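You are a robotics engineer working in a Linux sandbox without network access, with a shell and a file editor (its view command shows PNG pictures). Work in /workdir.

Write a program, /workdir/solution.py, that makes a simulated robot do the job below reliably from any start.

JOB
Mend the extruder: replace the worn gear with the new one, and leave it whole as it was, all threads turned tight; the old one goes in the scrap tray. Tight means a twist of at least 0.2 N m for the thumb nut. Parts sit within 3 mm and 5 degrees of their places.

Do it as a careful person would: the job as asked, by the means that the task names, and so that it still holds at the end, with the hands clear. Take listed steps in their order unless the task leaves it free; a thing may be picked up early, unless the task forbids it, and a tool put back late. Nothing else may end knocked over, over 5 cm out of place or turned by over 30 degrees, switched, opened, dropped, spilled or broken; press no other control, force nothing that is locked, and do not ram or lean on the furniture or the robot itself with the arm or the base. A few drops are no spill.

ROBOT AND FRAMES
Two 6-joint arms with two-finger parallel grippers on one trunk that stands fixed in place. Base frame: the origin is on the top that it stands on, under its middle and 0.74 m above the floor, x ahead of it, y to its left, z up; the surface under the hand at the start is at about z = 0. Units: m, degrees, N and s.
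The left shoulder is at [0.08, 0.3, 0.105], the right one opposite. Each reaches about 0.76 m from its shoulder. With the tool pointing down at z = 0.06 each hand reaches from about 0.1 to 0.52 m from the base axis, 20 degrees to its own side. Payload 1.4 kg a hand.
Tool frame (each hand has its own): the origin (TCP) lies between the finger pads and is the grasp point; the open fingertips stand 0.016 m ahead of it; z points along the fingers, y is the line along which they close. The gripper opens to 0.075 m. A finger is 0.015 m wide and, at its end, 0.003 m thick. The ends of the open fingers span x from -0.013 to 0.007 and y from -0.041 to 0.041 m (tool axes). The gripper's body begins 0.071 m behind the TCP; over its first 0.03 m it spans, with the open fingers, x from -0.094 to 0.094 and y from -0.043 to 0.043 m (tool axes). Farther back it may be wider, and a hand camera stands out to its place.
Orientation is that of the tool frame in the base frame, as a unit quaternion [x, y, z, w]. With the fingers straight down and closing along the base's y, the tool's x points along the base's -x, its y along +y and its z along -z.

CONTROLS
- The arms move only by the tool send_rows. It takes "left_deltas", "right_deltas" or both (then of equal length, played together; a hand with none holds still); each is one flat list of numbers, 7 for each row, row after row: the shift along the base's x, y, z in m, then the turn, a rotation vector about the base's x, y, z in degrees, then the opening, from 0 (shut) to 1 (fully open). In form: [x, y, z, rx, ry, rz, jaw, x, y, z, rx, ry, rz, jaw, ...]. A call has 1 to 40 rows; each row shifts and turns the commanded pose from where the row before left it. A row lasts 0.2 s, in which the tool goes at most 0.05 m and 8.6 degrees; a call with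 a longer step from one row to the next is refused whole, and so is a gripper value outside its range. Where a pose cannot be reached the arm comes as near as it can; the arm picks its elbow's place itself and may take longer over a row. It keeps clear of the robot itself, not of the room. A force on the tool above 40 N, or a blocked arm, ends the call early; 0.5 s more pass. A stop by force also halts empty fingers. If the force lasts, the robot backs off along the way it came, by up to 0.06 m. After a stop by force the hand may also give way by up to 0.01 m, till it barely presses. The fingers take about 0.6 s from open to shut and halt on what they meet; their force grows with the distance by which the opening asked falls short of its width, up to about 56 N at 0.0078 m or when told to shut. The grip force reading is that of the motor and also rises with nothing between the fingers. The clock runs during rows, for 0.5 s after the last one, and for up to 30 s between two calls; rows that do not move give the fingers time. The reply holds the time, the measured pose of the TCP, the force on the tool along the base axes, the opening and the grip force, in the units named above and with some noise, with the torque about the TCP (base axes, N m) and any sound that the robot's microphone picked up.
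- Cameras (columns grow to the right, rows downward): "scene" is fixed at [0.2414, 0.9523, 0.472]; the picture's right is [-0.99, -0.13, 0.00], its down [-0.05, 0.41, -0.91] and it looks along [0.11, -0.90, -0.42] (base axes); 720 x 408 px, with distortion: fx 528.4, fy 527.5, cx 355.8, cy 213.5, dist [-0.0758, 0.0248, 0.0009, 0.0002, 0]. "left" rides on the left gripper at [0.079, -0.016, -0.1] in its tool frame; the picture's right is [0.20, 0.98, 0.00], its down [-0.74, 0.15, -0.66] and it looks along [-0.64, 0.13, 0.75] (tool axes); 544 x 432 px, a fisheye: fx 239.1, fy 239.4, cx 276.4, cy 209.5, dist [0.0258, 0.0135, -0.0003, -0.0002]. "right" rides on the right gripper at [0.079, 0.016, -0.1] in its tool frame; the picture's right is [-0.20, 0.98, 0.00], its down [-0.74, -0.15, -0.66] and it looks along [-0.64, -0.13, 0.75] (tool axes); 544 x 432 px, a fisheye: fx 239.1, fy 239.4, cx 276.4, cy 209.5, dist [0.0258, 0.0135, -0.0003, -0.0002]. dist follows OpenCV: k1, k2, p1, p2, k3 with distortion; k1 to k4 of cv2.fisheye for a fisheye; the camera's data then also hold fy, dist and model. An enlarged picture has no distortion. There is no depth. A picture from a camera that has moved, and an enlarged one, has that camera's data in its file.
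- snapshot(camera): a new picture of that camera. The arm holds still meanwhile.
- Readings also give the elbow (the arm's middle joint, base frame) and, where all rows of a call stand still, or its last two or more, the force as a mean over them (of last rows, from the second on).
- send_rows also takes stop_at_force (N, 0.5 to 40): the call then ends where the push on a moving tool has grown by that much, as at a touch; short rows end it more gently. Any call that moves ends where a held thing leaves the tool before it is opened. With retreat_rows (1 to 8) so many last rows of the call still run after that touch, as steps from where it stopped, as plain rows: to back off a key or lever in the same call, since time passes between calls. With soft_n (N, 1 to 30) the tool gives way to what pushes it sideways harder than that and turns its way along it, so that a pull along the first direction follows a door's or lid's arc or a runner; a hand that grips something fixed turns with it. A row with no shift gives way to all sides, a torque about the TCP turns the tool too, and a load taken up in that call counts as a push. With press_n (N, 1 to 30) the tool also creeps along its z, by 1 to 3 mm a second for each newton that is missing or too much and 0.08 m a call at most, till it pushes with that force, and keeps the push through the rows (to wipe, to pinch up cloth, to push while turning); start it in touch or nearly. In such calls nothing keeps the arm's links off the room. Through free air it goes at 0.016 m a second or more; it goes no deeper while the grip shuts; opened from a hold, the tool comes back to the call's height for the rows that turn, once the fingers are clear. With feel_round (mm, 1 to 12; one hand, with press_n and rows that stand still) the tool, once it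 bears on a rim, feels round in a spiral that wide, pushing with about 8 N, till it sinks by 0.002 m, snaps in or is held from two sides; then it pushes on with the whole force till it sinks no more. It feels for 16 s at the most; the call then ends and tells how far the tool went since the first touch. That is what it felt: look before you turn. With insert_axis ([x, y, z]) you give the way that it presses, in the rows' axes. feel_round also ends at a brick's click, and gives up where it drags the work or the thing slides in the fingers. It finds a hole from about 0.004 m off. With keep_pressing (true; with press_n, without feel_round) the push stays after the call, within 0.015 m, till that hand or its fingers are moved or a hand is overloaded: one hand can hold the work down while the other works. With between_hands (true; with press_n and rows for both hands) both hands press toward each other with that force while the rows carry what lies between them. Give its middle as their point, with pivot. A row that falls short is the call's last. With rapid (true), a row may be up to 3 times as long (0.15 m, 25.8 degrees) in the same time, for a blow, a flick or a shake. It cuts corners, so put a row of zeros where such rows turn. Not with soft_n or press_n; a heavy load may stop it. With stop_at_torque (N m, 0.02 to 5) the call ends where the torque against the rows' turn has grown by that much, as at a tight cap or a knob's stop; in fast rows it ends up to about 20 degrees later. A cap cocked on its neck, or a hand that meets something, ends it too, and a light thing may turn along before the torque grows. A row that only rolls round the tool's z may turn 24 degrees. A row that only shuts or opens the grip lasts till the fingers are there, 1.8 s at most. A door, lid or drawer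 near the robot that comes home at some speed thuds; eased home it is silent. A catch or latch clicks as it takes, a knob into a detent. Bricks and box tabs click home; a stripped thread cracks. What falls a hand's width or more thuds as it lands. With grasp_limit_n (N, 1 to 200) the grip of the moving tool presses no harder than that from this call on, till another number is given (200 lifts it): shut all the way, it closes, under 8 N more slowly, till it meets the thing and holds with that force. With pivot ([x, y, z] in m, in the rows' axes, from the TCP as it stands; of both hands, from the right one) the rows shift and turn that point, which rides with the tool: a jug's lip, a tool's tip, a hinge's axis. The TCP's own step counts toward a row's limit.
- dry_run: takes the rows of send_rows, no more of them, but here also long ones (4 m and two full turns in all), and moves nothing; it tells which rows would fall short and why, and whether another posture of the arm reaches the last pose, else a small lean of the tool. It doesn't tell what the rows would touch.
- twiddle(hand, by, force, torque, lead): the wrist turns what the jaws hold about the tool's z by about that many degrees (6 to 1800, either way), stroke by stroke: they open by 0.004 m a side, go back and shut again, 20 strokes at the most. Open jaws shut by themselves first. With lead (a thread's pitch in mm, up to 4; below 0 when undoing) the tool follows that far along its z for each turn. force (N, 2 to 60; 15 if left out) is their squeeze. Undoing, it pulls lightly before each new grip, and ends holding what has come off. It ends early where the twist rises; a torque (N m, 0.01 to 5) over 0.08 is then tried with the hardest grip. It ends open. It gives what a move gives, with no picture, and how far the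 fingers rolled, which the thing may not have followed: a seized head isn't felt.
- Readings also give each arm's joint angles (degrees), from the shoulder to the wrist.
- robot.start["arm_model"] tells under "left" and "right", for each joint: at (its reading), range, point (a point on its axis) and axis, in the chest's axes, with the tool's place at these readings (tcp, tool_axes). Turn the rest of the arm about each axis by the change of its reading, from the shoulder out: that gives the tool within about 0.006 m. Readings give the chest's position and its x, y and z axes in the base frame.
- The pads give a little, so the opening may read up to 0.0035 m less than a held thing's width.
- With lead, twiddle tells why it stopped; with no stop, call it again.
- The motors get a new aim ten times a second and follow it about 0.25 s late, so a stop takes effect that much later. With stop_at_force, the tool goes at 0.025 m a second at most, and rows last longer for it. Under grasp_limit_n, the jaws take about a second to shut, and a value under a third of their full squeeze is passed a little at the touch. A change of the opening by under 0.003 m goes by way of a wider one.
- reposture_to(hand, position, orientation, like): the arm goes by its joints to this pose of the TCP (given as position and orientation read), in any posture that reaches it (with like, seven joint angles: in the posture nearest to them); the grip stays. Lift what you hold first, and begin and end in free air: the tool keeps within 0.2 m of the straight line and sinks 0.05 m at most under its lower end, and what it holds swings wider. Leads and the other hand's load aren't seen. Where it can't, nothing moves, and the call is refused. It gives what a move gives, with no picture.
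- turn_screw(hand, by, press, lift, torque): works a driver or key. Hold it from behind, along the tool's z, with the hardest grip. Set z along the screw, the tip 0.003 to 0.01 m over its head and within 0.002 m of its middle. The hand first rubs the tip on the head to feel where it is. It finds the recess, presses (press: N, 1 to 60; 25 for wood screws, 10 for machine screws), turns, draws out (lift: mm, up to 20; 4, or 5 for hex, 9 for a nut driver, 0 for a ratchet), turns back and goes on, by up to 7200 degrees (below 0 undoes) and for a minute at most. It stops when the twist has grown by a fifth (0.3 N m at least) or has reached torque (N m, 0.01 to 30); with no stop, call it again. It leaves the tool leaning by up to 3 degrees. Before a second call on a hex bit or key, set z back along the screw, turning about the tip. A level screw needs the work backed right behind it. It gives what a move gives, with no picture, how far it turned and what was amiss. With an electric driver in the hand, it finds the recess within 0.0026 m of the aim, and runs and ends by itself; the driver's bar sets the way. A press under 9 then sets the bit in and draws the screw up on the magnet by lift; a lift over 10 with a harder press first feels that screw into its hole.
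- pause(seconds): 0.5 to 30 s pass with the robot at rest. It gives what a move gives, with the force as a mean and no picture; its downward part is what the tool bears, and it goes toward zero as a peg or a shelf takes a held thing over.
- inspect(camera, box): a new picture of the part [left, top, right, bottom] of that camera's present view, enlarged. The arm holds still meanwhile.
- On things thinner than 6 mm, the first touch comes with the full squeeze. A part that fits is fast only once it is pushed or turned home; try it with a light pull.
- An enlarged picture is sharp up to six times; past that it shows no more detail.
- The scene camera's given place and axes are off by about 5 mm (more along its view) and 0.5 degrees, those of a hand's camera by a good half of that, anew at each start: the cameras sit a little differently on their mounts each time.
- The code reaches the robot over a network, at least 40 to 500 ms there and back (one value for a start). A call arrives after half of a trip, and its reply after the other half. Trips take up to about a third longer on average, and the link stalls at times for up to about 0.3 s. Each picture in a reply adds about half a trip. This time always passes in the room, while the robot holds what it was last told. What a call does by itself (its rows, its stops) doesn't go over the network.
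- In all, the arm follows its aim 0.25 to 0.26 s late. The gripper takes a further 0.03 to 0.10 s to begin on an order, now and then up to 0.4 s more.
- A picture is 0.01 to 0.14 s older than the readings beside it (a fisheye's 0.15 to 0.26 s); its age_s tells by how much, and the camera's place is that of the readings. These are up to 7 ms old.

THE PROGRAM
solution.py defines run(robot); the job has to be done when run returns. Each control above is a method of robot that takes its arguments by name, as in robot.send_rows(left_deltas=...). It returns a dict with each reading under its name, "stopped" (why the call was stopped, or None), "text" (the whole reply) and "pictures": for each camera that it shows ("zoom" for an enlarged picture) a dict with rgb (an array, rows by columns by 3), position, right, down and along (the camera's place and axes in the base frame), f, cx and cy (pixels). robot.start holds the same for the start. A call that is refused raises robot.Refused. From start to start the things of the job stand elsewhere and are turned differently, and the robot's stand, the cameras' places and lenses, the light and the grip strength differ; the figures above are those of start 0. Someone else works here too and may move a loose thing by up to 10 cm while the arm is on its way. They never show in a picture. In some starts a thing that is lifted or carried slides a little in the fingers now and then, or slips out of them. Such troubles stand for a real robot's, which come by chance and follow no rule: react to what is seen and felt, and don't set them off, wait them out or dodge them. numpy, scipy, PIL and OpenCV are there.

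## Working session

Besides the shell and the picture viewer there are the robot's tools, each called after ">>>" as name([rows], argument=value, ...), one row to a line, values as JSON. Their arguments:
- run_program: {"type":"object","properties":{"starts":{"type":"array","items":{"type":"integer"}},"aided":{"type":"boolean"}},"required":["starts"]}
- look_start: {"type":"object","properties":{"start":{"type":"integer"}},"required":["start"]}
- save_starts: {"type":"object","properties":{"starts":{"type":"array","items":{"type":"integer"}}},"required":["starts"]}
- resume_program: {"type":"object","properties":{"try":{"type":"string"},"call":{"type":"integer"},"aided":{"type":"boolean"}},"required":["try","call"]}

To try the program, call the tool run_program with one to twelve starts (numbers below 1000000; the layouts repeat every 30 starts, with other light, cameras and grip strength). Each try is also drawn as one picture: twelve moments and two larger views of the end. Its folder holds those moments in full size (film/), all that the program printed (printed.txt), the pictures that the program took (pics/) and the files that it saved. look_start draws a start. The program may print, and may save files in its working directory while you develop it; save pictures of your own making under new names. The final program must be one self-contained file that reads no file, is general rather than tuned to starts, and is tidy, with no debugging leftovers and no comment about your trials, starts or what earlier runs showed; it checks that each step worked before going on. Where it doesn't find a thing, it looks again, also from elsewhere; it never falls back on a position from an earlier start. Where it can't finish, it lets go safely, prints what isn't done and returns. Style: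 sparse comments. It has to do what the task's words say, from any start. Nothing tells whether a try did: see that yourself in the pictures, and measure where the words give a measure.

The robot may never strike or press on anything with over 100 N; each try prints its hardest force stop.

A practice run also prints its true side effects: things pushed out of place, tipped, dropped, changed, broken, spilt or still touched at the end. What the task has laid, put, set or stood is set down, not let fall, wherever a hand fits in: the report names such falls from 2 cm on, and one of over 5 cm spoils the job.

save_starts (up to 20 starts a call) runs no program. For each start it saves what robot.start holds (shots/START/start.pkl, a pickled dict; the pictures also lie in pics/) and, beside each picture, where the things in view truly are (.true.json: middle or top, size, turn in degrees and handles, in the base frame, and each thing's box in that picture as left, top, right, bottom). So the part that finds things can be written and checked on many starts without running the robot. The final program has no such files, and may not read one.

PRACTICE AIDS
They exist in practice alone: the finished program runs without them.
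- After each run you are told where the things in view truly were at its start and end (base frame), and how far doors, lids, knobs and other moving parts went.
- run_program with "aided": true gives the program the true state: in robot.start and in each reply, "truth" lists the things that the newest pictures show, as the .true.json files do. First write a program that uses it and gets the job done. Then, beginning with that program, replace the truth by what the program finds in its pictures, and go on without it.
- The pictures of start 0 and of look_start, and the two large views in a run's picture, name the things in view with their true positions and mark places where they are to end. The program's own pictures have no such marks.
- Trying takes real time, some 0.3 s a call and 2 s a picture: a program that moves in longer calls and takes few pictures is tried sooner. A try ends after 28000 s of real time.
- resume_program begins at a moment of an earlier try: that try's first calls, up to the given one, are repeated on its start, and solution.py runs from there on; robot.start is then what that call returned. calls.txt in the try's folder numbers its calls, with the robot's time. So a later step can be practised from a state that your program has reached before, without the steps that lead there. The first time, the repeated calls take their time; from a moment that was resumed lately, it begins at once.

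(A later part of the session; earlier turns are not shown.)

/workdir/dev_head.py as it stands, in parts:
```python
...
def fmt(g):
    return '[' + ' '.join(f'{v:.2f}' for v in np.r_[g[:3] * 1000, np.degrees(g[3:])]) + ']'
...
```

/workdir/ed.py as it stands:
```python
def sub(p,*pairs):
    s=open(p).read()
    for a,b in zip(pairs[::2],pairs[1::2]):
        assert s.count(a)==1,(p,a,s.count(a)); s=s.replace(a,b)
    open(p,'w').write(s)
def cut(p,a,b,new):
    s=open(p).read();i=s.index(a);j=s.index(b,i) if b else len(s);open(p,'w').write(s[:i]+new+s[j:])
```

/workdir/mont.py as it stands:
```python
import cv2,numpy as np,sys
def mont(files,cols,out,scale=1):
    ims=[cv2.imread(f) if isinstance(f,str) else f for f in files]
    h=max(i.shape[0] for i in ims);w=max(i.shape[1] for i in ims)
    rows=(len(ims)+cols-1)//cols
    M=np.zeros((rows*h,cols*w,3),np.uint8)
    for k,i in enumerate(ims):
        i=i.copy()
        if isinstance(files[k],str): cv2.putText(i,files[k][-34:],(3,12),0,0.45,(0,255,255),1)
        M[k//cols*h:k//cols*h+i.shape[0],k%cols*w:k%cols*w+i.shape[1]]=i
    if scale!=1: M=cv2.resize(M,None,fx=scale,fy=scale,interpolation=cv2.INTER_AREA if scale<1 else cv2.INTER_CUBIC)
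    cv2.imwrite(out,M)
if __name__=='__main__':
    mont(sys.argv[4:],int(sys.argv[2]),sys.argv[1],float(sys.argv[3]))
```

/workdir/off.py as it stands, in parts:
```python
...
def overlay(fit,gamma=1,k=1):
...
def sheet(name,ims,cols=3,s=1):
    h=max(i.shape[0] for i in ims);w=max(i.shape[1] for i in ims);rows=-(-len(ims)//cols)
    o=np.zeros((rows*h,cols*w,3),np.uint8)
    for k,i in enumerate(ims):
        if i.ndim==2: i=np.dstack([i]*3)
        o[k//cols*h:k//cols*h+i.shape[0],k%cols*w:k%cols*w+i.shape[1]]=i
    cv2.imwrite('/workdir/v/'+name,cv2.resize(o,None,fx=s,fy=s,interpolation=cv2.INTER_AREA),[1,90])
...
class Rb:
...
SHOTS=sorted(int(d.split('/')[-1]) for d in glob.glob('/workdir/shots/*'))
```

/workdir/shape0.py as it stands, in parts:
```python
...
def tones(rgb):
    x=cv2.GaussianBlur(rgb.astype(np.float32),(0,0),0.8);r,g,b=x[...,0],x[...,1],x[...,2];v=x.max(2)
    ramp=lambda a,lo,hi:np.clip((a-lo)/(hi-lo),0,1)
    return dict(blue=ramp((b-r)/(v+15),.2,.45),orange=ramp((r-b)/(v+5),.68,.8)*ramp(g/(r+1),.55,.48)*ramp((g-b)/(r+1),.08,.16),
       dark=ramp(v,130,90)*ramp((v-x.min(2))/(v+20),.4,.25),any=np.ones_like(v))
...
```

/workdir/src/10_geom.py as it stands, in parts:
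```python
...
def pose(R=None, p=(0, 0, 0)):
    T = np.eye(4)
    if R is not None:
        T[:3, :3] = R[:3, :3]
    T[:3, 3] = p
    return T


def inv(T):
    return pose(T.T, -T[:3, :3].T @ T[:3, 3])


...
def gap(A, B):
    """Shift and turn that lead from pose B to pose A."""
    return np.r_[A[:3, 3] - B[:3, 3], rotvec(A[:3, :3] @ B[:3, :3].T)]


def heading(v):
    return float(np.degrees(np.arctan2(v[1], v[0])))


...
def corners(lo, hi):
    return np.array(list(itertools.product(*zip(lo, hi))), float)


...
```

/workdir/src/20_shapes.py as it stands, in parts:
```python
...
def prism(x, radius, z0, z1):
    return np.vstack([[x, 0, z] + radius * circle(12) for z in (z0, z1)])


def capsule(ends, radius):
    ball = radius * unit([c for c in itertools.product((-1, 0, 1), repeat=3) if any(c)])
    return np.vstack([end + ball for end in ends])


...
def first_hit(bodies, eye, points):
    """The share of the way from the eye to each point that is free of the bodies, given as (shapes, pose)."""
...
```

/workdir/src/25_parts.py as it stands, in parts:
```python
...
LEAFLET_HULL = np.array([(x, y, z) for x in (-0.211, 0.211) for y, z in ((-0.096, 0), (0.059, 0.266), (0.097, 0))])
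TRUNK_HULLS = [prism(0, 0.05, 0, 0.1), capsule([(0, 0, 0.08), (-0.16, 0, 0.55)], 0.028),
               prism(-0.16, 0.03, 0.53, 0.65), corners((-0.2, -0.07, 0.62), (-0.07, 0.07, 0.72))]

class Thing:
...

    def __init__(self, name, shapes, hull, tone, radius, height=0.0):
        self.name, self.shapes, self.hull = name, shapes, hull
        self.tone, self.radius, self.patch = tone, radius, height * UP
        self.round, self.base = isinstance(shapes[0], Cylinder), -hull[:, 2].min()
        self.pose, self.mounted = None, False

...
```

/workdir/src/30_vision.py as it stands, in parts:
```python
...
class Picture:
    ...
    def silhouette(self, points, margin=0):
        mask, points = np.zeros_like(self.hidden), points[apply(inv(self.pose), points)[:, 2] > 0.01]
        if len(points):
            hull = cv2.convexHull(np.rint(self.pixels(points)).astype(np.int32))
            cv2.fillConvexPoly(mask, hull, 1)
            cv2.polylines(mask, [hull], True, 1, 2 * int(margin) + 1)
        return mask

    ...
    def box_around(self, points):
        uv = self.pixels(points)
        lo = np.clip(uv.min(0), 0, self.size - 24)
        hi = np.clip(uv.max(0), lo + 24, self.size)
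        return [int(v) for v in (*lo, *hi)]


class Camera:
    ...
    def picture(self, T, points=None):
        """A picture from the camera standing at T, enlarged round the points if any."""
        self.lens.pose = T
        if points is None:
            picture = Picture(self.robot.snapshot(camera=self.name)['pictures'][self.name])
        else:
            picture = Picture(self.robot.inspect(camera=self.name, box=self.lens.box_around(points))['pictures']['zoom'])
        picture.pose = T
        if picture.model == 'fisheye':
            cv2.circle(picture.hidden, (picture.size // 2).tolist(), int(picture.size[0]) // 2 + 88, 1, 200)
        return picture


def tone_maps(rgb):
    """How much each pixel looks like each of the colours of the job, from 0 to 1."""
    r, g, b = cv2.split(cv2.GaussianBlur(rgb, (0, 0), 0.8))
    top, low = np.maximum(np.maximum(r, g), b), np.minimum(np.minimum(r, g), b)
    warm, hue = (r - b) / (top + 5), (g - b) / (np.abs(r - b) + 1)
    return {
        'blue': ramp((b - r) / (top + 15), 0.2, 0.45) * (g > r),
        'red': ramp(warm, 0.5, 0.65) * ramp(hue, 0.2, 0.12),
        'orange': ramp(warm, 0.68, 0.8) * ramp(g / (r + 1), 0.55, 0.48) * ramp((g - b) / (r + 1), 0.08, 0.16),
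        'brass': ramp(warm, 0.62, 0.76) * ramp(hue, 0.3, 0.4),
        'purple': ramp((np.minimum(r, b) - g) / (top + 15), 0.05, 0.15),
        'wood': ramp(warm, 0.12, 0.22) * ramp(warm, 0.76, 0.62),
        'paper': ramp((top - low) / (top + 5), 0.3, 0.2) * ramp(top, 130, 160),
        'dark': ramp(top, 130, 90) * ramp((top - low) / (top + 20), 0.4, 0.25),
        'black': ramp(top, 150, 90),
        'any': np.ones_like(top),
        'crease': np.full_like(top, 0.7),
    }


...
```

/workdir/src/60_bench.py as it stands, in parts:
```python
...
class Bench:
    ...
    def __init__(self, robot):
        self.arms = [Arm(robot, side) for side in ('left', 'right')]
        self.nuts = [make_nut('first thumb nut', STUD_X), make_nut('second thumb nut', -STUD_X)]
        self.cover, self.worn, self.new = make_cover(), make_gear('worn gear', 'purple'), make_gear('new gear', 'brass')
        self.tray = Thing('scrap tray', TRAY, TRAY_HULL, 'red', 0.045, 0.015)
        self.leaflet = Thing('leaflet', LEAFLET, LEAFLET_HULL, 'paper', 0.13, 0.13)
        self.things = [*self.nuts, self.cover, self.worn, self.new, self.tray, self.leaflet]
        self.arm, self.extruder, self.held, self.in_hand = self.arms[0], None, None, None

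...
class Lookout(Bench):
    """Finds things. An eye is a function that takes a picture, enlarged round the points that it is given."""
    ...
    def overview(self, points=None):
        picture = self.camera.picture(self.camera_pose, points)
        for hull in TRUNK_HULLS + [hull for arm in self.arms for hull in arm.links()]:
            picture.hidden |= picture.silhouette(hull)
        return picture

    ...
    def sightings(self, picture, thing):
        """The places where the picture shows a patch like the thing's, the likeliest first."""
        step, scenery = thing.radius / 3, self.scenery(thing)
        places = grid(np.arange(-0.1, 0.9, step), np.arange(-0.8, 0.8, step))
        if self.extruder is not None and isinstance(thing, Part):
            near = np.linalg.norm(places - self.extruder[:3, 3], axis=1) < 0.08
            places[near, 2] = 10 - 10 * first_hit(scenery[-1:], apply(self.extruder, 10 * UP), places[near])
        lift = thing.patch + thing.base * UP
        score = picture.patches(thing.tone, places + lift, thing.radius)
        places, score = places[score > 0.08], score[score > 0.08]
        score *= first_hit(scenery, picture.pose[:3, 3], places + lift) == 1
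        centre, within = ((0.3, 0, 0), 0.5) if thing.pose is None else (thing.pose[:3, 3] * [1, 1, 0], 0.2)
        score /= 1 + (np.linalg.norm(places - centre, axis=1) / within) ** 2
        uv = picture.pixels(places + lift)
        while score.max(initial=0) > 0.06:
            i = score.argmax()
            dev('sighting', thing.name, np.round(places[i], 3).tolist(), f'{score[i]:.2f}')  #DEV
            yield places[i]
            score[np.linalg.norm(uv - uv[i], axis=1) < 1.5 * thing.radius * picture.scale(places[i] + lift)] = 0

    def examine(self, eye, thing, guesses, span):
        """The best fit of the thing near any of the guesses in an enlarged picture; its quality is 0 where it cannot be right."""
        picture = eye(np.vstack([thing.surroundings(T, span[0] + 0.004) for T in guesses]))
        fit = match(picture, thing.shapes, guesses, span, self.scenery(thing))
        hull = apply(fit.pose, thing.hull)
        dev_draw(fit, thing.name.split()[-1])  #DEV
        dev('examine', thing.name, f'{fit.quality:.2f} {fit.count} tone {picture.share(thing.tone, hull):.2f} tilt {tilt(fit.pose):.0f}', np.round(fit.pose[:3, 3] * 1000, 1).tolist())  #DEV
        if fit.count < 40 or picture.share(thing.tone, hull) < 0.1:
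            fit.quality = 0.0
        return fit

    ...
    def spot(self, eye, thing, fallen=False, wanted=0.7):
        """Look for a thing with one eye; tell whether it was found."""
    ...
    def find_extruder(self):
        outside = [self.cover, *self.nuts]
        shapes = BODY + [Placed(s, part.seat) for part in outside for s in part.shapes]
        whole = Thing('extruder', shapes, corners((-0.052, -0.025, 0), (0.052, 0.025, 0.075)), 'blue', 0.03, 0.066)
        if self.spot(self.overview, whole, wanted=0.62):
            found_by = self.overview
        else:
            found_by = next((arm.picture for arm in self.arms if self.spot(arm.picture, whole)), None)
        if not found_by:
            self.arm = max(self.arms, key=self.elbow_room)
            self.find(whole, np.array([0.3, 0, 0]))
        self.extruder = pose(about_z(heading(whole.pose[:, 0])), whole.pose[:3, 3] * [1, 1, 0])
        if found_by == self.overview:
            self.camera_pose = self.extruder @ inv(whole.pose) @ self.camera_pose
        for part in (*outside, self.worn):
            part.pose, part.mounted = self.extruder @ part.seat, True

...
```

```bash
cd /workdir && cat v/o0 v/o1; ps aux | grep t13 | head; free -m; kill -- -$(cat /tmp/bash_jobs.1000/789b3f96921d/pid)
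```

```text
0 L s0.25 0.95 546 [7.41 -2.68 14.67 0.90 -0.15 -0.51] E s0.43 0.55 412 s0.37 0.15 115 s0.25 0.13 75  s0.48 0.49 329 s0.20 0.20 68  s0.37 0.16 117 s0.26 0.17 129 s0.23 0.13 85  NONE 30.6s
2 L s0.32 0.99 583 [8.41 3.82 2.82 0.32 -0.54 0.16] E s0.29 0.23 100 s0.18 0.16 92  s0.14 0.47 40  s0.31 0.30 45  s0.24 0.20 102 s0.31 0.08 60  s0.29 0.13 95  s0.25 0.14 90  NONE 32.0s
4 L s0.34 0.99 818 [-1.51 4.51 8.17 0.26 0.39 -0.49] E s0.51 0.66 454 [ 9. -5.] -0.4 6.3s
6 L s0.28 0.98 727 [4.01 0.84 -0.32 0.33 -0.11 -0.35] E s0.33 0.13 63  s0.23 0.11 67  s0.20 0.11 54  s0.22 0.14 60  s0.19 0.16 77  s0.12 0.20 110 s0.34 0.14 97  s0.24 0.14 101 s0.22 0.19 101 NONE 33.0s
8 L s0.18 0.96 522 [3.69 1.09 4.38 -0.04 0.04 -0.12] E s0.39 0.59 422 s0.38 0.14 101 s0.21 0.11 82  s0.46 0.19 141 s0.35 0.22 47  s0.18 0.15 84  s0.26 0.16 76  s0.21 0.16 87  s0.16 0.15 102 NONE 39.3s
10 L s0.36 0.99 659 [2.62 -5.55 3.15 0.29 -0.02 0.12] E s0.40 0.49 338 s0.38 0.11 77  s0.28 0.21 84  s0.28 0.26 173 s0.27 0.12 84  s0.22 0.14 110 s0.46 0.77 351 [14. -0.] -3.1 33.5s
12 L s0.41 0.98 510 [-1.27 -6.86 5.66 0.70 0.05 0.16] E s0.60 0.50 352 s0.25 0.30 224 s0.23 0.23 57  s0.18 0.12 95  s0.06 0.17 85  s0.21 0.14 97  s0.19 0.18 127 s0.16 0.20 122 NONE 34.1s
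14 L s0.30 1.00 566 [1.64 6.92 11.92 0.66 0.47 -0.03] E s0.45 0.15 85  s0.35 0.14 94  s0.32 0.44 337 s0.56 0.86 526 [-3.  1.] 0.9 19.8s
16 L s0.32 0.98 859 [4.69 -11.45 -1.44 0.25 -0.19 -0.64] E s0.39 0.54 377 s0.23 0.15 66  s0.17 0.13 93  s0.31 0.15 112 s0.30 0.12 66  s0.26 0.10 79  s0.46 0.83 365 [14. -2.] -1.8 38.3s
18 L s0.30 1.00 830 [-1.13 -2.74 9.13 0.50 0.38 0.47] E s0.51 0.61 437 s0.42 0.18 105 s0.12 0.15 68  s0.60 0.70 468 s0.10 0.12 64  s0.27 0.17 107 s0.26 0.13 98  s0.23 0.21 149 NONE 33.7s
20 L s0.19 0.93 426 [-13.06 -0.84 -1.95 -0.07 0.05 -0.06] E s0.44 0.54 397 s0.28 0.18 134 s0.26 0.07 47  s0.28 0.20 140 s0.28 0.17 131 s0.28 0.10 76  s0.46 0.32 122 s0.08 0.25 152 NONE 33.4s
22 L s0.30 0.99 603 [-3.51 -13.73 9.27 -0.62 0.26 -0.24] E s0.60 0.54 384 s0.33 0.25 82  s0.20 0.13 49  s0.30 0.13 99  s0.26 0.13 86  s0.23 0.11 75  s0.41 0.64 44  s0.19 0.10 75  s0.11 0.16 76  NONE 38.2s
24 L s0.32 0.84 654 [-7.44 -0.28 0.20 0.38 0.19 -0.36] E s0.29 0.36 274 s0.27 0.12 89  s0.23 0.08 59  s0.31 0.14 97  s0.28 0.17 119 s0.27 0.14 106 s0.49 0.88 399 [-4.  0.] -2.6 24.2s
26 L s0.21 0.34 260 NONE E s0.43 0.62 296 s0.13 0.29 78  s0.34 0.23 170 s0.22 0.16 125 s0.17 0.16 108 s0.48 0.83 390 [-3. -2.] -2.8 19.0s
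28 L s0.32 0.99 869 [-10.43 -7.59 -2.22 -0.39 0.50 -0.27] E s0.54 0.50 344 s0.44 0.15 94  s0.26 0.12 72  s0.58 0.63 413 s0.31 0.20 104 s0.19 0.22 153 s0.27 0.16 107 s0.26 0.13 89  s0.25 0.13 95  NONE 26.6s
30 L s0.27 0.98 397 [-1.72 0.74 0.60 -0.02 0.21 0.01] E s0.48 0.48 331 s0.35 0.15 50  s0.21 0.07 48  s0.50 0.47 312 s0.34 0.29 124 s0.07 0.34 87  s0.37 0.15 107 s0.26 0.13 89  s0.22 0.13 81  NONE 31.1s
34 L s0.30 0.95 684 [10.66 -1.48 5.22 -0.30 0.02 -0.18] E s0.36 0.37 280 s0.31 0.18 53  s0.31 0.07 53  s0.55 0.87 531 [2. 4.] -2.2 13.5s
36 L s0.37 0.98 512 [-2.35 4.75 -6.96 -0.00 -0.47 -0.36] E s0.45 0.63 474 [ 9. -6.] 1.2 5.7s
39 L s0.37 0.99 697 [-1.76 -11.09 10.06 0.24 -0.28 0.05] E s0.42 0.53 372 s0.31 0.12 73  s0.27 0.20 29  s0.32 0.17 114 s0.27 0.20 137 s0.17 0.22 144 s0.47 0.88 386 [ 1. -1.] 0.5 26.6s
44 L s0.33 0.99 677 [-0.07 -4.38 9.12 -0.02 0.25 0.61] E s0.51 0.22 28  s0.45 0.17 43  s0.41 0.57 424 s0.55 0.87 531 [-0. -2.] 1.2 11.8s
49 L s0.27 0.98 740 [1.35 17.81 -1.48 0.71 -0.01 -0.19] E s0.63 0.59 429 s0.38 0.18 108 s0.22 0.09 65  s0.26 0.17 120 s0.19 0.15 116 s0.15 0.24 28  s0.41 0.23 157 s0.13 0.27 174 NONE 22.3s
51 L s0.12 0.99 521 [4.36 -7.43 7.74 0.61 -0.09 -0.80] E s0.54 0.48 337 s0.30 0.18 100 s0.29 0.12 90  s0.33 0.30 190 s0.12 0.27 107 s0.10 0.31 189 s0.20 0.12 73  s0.14 0.17 126 s0.10 0.23 122 NONE 25.6s
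1 L s0.36 0.99 656 [-12.65 4.48 8.27 0.13 0.78 0.20] E s0.44 0.17 106 s0.25 0.21 46  s0.25 0.12 86  s0.58 0.64 421 s0.09 0.10 36  s0.36 0.13 92  s0.26 0.13 96  s0.22 0.16 104 NONE 31.0s
3 L s0.33 0.99 863 [-11.62 2.02 2.18 0.09 0.26 0.17] E s0.50 0.65 445 [13.  5.] -0.0 4.7s
5 L s0.28 0.99 663 [-2.39 12.28 22.11 0.49 0.75 -0.60] E s0.40 0.49 239 s0.35 0.14 83  s0.32 0.09 63  s0.54 0.87 529 [-3.  6.] -2.7 14.4s
7 L s0.31 0.98 793 [-0.09 -8.41 -17.83 -0.45 -0.29 0.10] E s0.53 0.59 437 s0.41 0.19 131 s0.27 0.26 89  s0.56 0.61 396 s0.36 0.35 156 s0.22 0.14 49  s0.35 0.13 101 s0.27 0.12 88  s0.24 0.19 120 NONE 41.3s
9 L s0.34 0.99 762 [-5.34 0.02 -7.40 -0.07 0.02 0.23] E s0.46 0.59 403 s0.28 0.15 96  s0.26 0.25 46  s0.34 0.24 155 s0.24 0.15 108 s0.18 0.22 152 s0.50 0.81 379 [-10.   1.] 180.7 31.3s
11 L s0.29 0.98 486 [-11.87 -14.61 -7.31 -0.46 0.29 1.02] E s0.48 0.48 332 s0.46 0.14 82  s0.28 0.15 49  s0.50 0.54 371 s0.37 0.22 160 s0.09 0.14 59  s0.33 0.20 133 s0.32 0.13 87  s0.24 0.10 69  NONE 40.6s
13 L s0.26 0.89 428 [-0.99 -3.00 -0.49 0.25 0.50 -0.26] E s0.33 0.18 113 s0.32 0.48 377 s0.30 0.16 110 s0.19 0.21 146 s0.09 0.18 122 s0.08 0.26 91  s0.40 0.38 72  s0.17 0.24 150 s0.17 0.18 129 NONE 38.5s
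15 L s0.32 1.00 664 [1.53 -3.17 9.46 0.17 -0.05 0.12] E s0.56 0.43 303 s0.39 0.40 76  s0.15 0.14 97  s0.57 0.60 402 s0.10 0.17 66  s0.08 0.19 62  s0.30 0.15 100 s0.28 0.12 93  s0.24 0.14 98  NONE 44.6s
17 L s0.23 0.96 662 [4.06 -3.68 -1.25 -0.05 -0.22 -0.53] E s0.46 0.19 72  s0.40 0.48 372 s0.23 0.08 46  s0.11 0.11 51  s0.26 0.27 84  s0.19 0.16 110 s0.18 0.16 107 NONE 25.4s
19 L s0.42 0.98 618 [5.27 6.59 -0.10 -0.17 -0.55 -0.17] E s0.40 0.41 295 s0.32 0.13 100 s0.22 0.19 59  s0.25 0.12 84  s0.22 0.14 80  s0.21 0.24 137 s0.41 0.24 87  s0.14 0.23 126 NONE 39.3s
21 L s0.11 0.47 246 s0.09 0.97 693 [-3.76 -2.14 5.84 0.27 0.38 -0.29] E s0.60 0.39 272 s0.26 0.18 49  s0.25 0.12 77  s0.29 0.34 201 s0.15 0.20 53  s0.12 0.25 148 s0.20 0.15 104 s0.14 0.21 122 s0.12 0.20 113 NONE 37.2s
23 L s0.34 0.98 859 [-7.99 -4.44 14.97 0.28 0.37 0.02] E s0.53 0.42 289 s0.45 0.17 107 s0.32 0.15 98  s0.58 0.54 363 s0.32 0.15 110 s0.29 0.11 85  s0.26 0.11 72  NONE 31.4s
25 L s0.35 0.99 484 [-1.96 -3.19 -1.93 0.21 0.08 -0.29] E s0.52 0.59 422 s0.45 0.18 127 s0.25 0.37 42  s0.16 0.32 208 s0.49 0.22 135 s0.34 0.19 128 s0.19 0.15 99  NONE 22.9s
27 L s0.40 0.97 645 [0.75 1.26 10.84 0.66 -0.10 0.39] E s0.47 0.16 64  s0.28 0.39 286 s0.24 0.08 63  s0.50 0.88 396 [-3. -0.] -3.2 10.0s
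29 L s0.31 0.97 852 [-3.92 -2.13 2.52 0.48 0.22 0.02] E s0.32 0.46 230 s0.24 0.16 98  s0.16 0.11 72  s0.22 0.09 60  s0.17 0.18 128 s0.17 0.14 80  s0.46 0.86 397 [-2. -4.] 0.5 21.8s
33 L s0.22 0.98 506 [-1.37 -2.48 7.43 0.41 0.28 0.36] E s0.52 0.43 306 s0.41 0.13 46  s0.32 0.16 64  s0.61 0.69 454 s0.48 0.18 98  s0.18 0.17 41  s0.32 0.13 81  s0.31 0.17 114 s0.27 0.14 98  NONE 26.7s
35 L s0.42 0.99 688 [-3.37 1.02 -13.41 -0.13 -0.54 -1.17] E s0.47 0.15 98  s0.39 0.13 76  s0.33 0.38 296 s0.54 0.82 502 [-1.  6.] -2.4 11.1s
38 L s0.14 0.99 745 [2.42 -0.81 0.27 0.21 -0.15 -0.06] E s0.43 0.65 445 [ 4. -4.] 0.1 5.5s
42 L s0.39 0.99 362 [-0.79 -7.56 -7.95 -0.17 0.12 -0.30] E s0.56 0.45 316 s0.29 0.24 59  s0.26 0.10 73  s0.18 0.12 84  s0.07 0.18 91  s0.30 0.14 93  s0.20 0.23 161 s0.18 0.19 119 NONE 29.2s
45 L s0.30 0.97 471 [-17.59 -6.56 -6.25 -0.03 0.16 0.59] E s0.53 0.63 433 [10. 13.] 0.1 5.8s
50 L s0.32 0.98 514 [-5.02 1.78 8.22 0.40 0.24 0.23] E s0.63 0.63 432 [1. 6.] 0.3 5.1s
53 L s0.21 0.85 368 [3.04 4.17 3.04 0.50 -0.34 -0.76] E s0.46 0.12 79  s0.39 0.60 463 s0.37 0.17 125 s0.61 0.68 445 s0.21 0.17 79  s0.32 0.13 100 s0.30 0.16 112 s0.29 0.12 82  NONE 24.6s
55 L s0.36 0.89 625 [0.75 6.64 8.31 0.30 0.14 -0.52] E s0.40 0.49 374 s0.35 0.18 111 s0.25 0.07 42  s0.14 0.38 243 s0.29 0.22 141 s0.19 0.16 58  s0.14 0.25 120 NONE 17.7s
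65 L s0.41 0.99 868 [-6.35 1.22 9.35 0.49 0.28 -0.08] E s0.48 0.16 64  s0.39 0.17 118 s0.33 0.13 102 s0.53 0.83 507 [-2.  7.] -2.5 11.0s
agent     3201  0.0  0.0   4320  2636 ?        S    04:55   0:00 grep t13
               total        used        free      shared  buff/cache   available
Mem:            3984        1154        2681          13         370        2829
Swap:              0           0           0
```

```bash
cd /workdir && python3 - <<'E'
exec(open('ed.py').read())
sub('src/30_vision.py',"0.2, 0.45) * (g > r),","0.2, 0.45) * (g > r) * (b > g),")
sub('src/60_bench.py',"""        score *= first_hit(scenery, picture.pose[:3, 3], places + lift) == 1
""","""        free = first_hit(scenery, picture.pose[:3, 3], 2 * (places + lift) - picture.pose[:3, 3])
        score *= 0.4 * (free > 0.5) + 0.6 * (free == 1)
""","> 0.06:","> 0.04:","fit.count < 40 or","fit.count < thing.fewest_edges or","'paper', 0.13, 0.13)","'paper', 0.13, 0.13, 250)","0.03, 0.066)","0.03, 0.066, 150)")
sub('src/25_parts.py',"height=0.0):\n        self.name, self.shapes, self.hull = name, shapes, hull","height=0.0, fewest_edges=40):\n        self.name, self.shapes, self.hull, self.fewest_edges = name, shapes, hull, fewest_edges")
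E
cat > t14.py <<'E'
exec(open('off.py').read())
ims=[]
def dev_draw(f,n): 
    if hasattr(f,'debug'): 
        p=f.debug[0][0][0];p.rgb[p.hidden>0]*=.5;ims.extend(overlay(f));ims.append((p.tones['paper']*255).astype(np.uint8))
r=Rb(26);j=Lookout(r)
j.spot(j.overview,j.leaflet)
for a in j.arms:
    p=a.picture();ims+=[p.rgb[...,::-1].astype(np.uint8)//(1+p.hidden[...,None]),(p.tones['paper']*255).astype(np.uint8)]
print(r.T['leaflet'],heading(r.T['leaflet'][:,0]))
sheet('a.jpg',ims,3,.6)
E
python3 t14.py
```

```text
sighting leaflet [0.333, -0.757, 0.0] 0.06
examine leaflet 0.41 359 tone 0.20 tilt 1 [389.1, -690.7, -0.7]
[[ 0.79  0.62  0.    0.62]
 [-0.62  0.79  0.   -0.01]
 [ 0.    0.    1.    0.  ]
 [ 0.    0.    0.    1.  ]] -38.0
```

View /workdir/v/a.jpg

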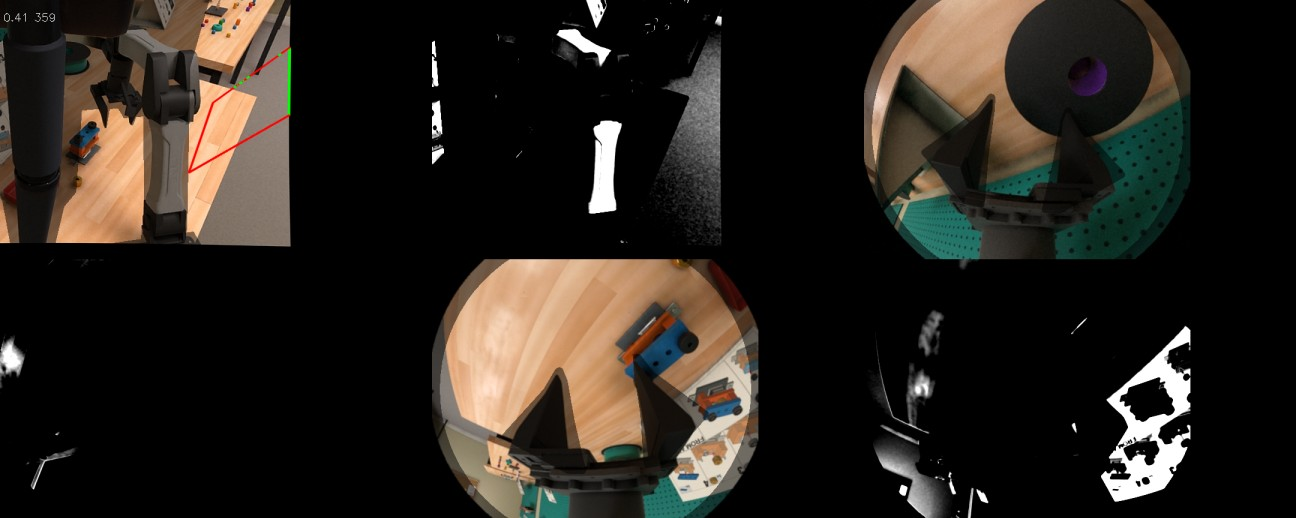

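```bash
cd /workdir && python3 - <<'E'
exec(open('ed.py').read())
sub('src/25_parts.py',"capsule([(0, 0, 0.08), (-0.16, 0, 0.55)], 0.028)","capsule([(0, 0, 0.08), (-0.16, 0, 0.55)], 0.022)","prism(-0.16, 0.03, 0.53, 0.65), corners((-0.2, -0.07, 0.62), (-0.07, 0.07, 0.72))]","prism(-0.16, 0.022, 0.53, 0.7), corners((-0.17, -0.05, 0.69), (-0.1, 0.05, 0.73))]")
E
cat > t14.py <<'E'
exec(open('off.py').read())
ims=[]
for n in (26,1,2,15,21,23,29,30,42,45,33,16):
    r=Rb(n);j=Lookout(r);p=j.overview();im=p.rgb[...,::-1].astype(np.uint8).copy()
    for h in TRUNK_HULLS: cv2.drawContours(im, cv2.findContours(p.silhouette(h), cv2.RETR_LIST, cv2.CHAIN_APPROX_SIMPLE)[0], -1, (0, 255, 255), 2)
    ims.append(im)
sheet('a.jpg',ims,4,.6)
E
python3 t14.py
```

```text
(no output)
```

View /workdir/v/a.jpg

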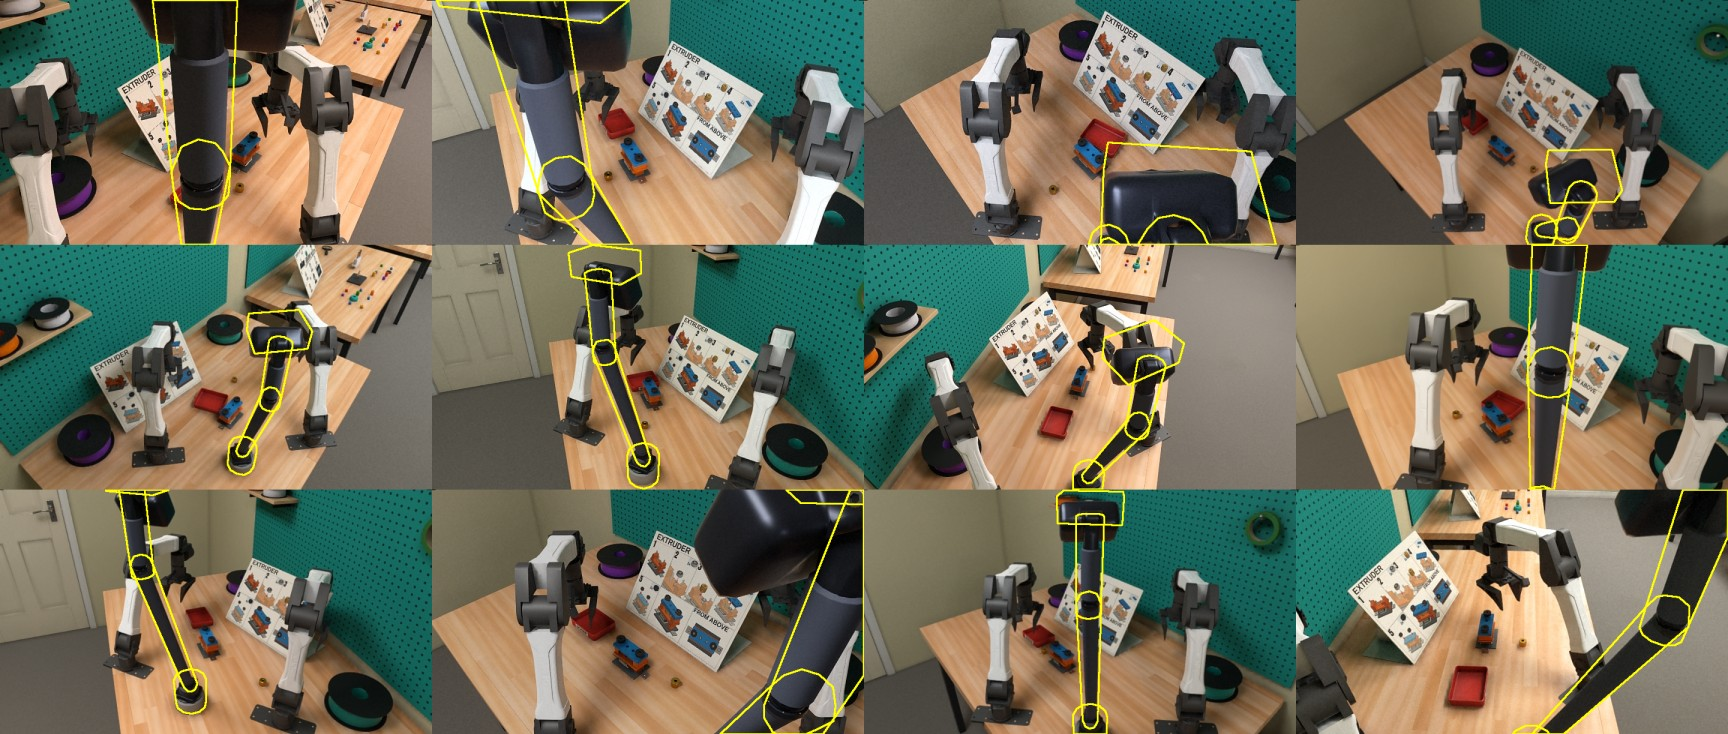

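```bash
cd /workdir && python3 - <<'E'
exec(open('ed.py').read())
sub('src/25_parts.py',"0.022),\n               prism(-0.16, 0.022, 0.53, 0.7), corners((-0.17, -0.05, 0.69), (-0.1, 0.05, 0.73))]","0.022), prism(-0.16, 0.022, 0.53, 0.68)]")
sub('src/30_vision.py',"""        if points is None:
            picture""","""        box = None if points is None else self.lens.box_around(points)
        if box is None or box[2] - box[0] > 0.7 * self.lens.size[0]:
            picture""","box=self.lens.box_around(points))","box=box)")
E
cat > t14.py <<'E'
exec(open('off.py').read())
ims=[];log=[]
def dev_draw(f,n): 
    if hasattr(f,'debug') and len(log)==1: ims.extend(overlay(f))
def dev(*a): log.append(a[2][:8] if a[0]=='examine' else 's'+a[3]+str(np.round((a[2]-r.T['leaflet'][:3,3])[:2]*100)))
for n in SHOTS[int(sys.argv[1]):30:2]:
    r=Rb(n);j=Lookout(r);t=time.time();log.clear()
    j.spot(j.arms[int(r.T['extruder cover'][1,3]<.01)].picture,j.leaflet)
    print(n,' '.join(log)+' '+(fmt(gap(inv(r.T['leaflet'])@j.leaflet.pose,np.eye(4))) if j.leaflet.pose is not None else 'NONE'),f'{time.time()-t:.1f}s',flush=True)
sheet(f'a{sys.argv[1]}.jpg',ims,5,.6)
E
python3 t14.py 0 > v/o0 2>&1 & python3 t14.py 1 > v/o1 2>&1; wait; cat v/o0 v/o1
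```

```text
0 s0.21[-7. 13.] 0.88 153 s0.08[-3. 61.] 0.50 349 NONE 7.0s
2 s0.21[5. 8.] 0.36 179 NONE 3.4s
4 s0.21[6. 6.] 0.55 182 s0.07[-3. 27.] 0.65 90  NONE 4.8s
6 s0.19[-6. 13.] 0.55 193 NONE 3.1s
8 s0.12[-8. -3.] 0.92 251 [-5.17 -6.88 8.80 0.22 -0.57 1.70] 2.4s
10 s0.25[  6. -10.] 0.42 372 NONE 3.6s
12 s0.28[-1. 15.] 0.40 348 s0.13[-1. 63.] 0.46 184 NONE 6.0s
14 s0.16[-7. 12.] 0.97 168 NONE 1.7s
16 s0.20[-13.  -7.] 0.70 290 NONE 2.3s
18 s0.21[-6. 11.] 0.97 149 NONE 1.7s
20 s0.22[  5. -14.] 1.00 144 s0.07[ -4. -53.] 0.67 150 NONE 3.6s
22 s0.22[  1. -13.] 0.62 205 s0.06[  1. -61.] 0.31 108 NONE 6.1s
24 s0.19[-7. -1.] 0.51 209 s0.07[-25. -14.] 0.29 187 NONE 4.3s
26 s0.21[ -7. -10.] 0.90 167 s0.04[-12. -49.] 0.23 123 NONE 4.5s
28 s0.20[-7.  9.] 0.96 161 NONE 1.8s
1 s0.18[-8.  6.] 0.88 140 s0.06[-3. 58.] 0.44 214 NONE 5.8s
3 s0.19[-4.  9.] 0.83 190 NONE 2.7s
5 s0.19[-8. 10.] 0.97 162 NONE 2.0s
7 s0.22[-7. 13.] 0.97 175 s0.05[-11.  82.] 0.37 214 NONE 4.4s
9 s0.17[10. -5.] 0.40 351 s0.12[-16.  -9.] 0.84 131 NONE 5.3s
11 s0.20[-7. 10.] 0.91 161 NONE 3.0s
13 s0.14[ 2. 14.] 0.18 158 NONE 3.8s
15 s0.16[10.  2.] 0.40 345 NONE 2.7s
17 s0.22[-5. 13.] 0.97 152 s0.06[-1. 65.] 0.41 243 NONE 4.8s
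19 s0.16[  2. -16.] 0.61 197 NONE 3.0s
21  NONE 0.0s
23 s0.17[-2.  9.] 0.90 139 NONE 2.1s
25 s0.16[29. 71.] 0.38 138 s0.09[ 3. 45.] 0.20 34  NONE 3.4s
27 s0.21[-6.  8.] 0.93 141 s0.04[-1. 60.] 0.42 370 NONE 3.9s
29 s0.22[-12.  -4.] 0.74 319 [-22.48 -37.83 3.31 -9.00 0.23 0.46] 2.3s
```

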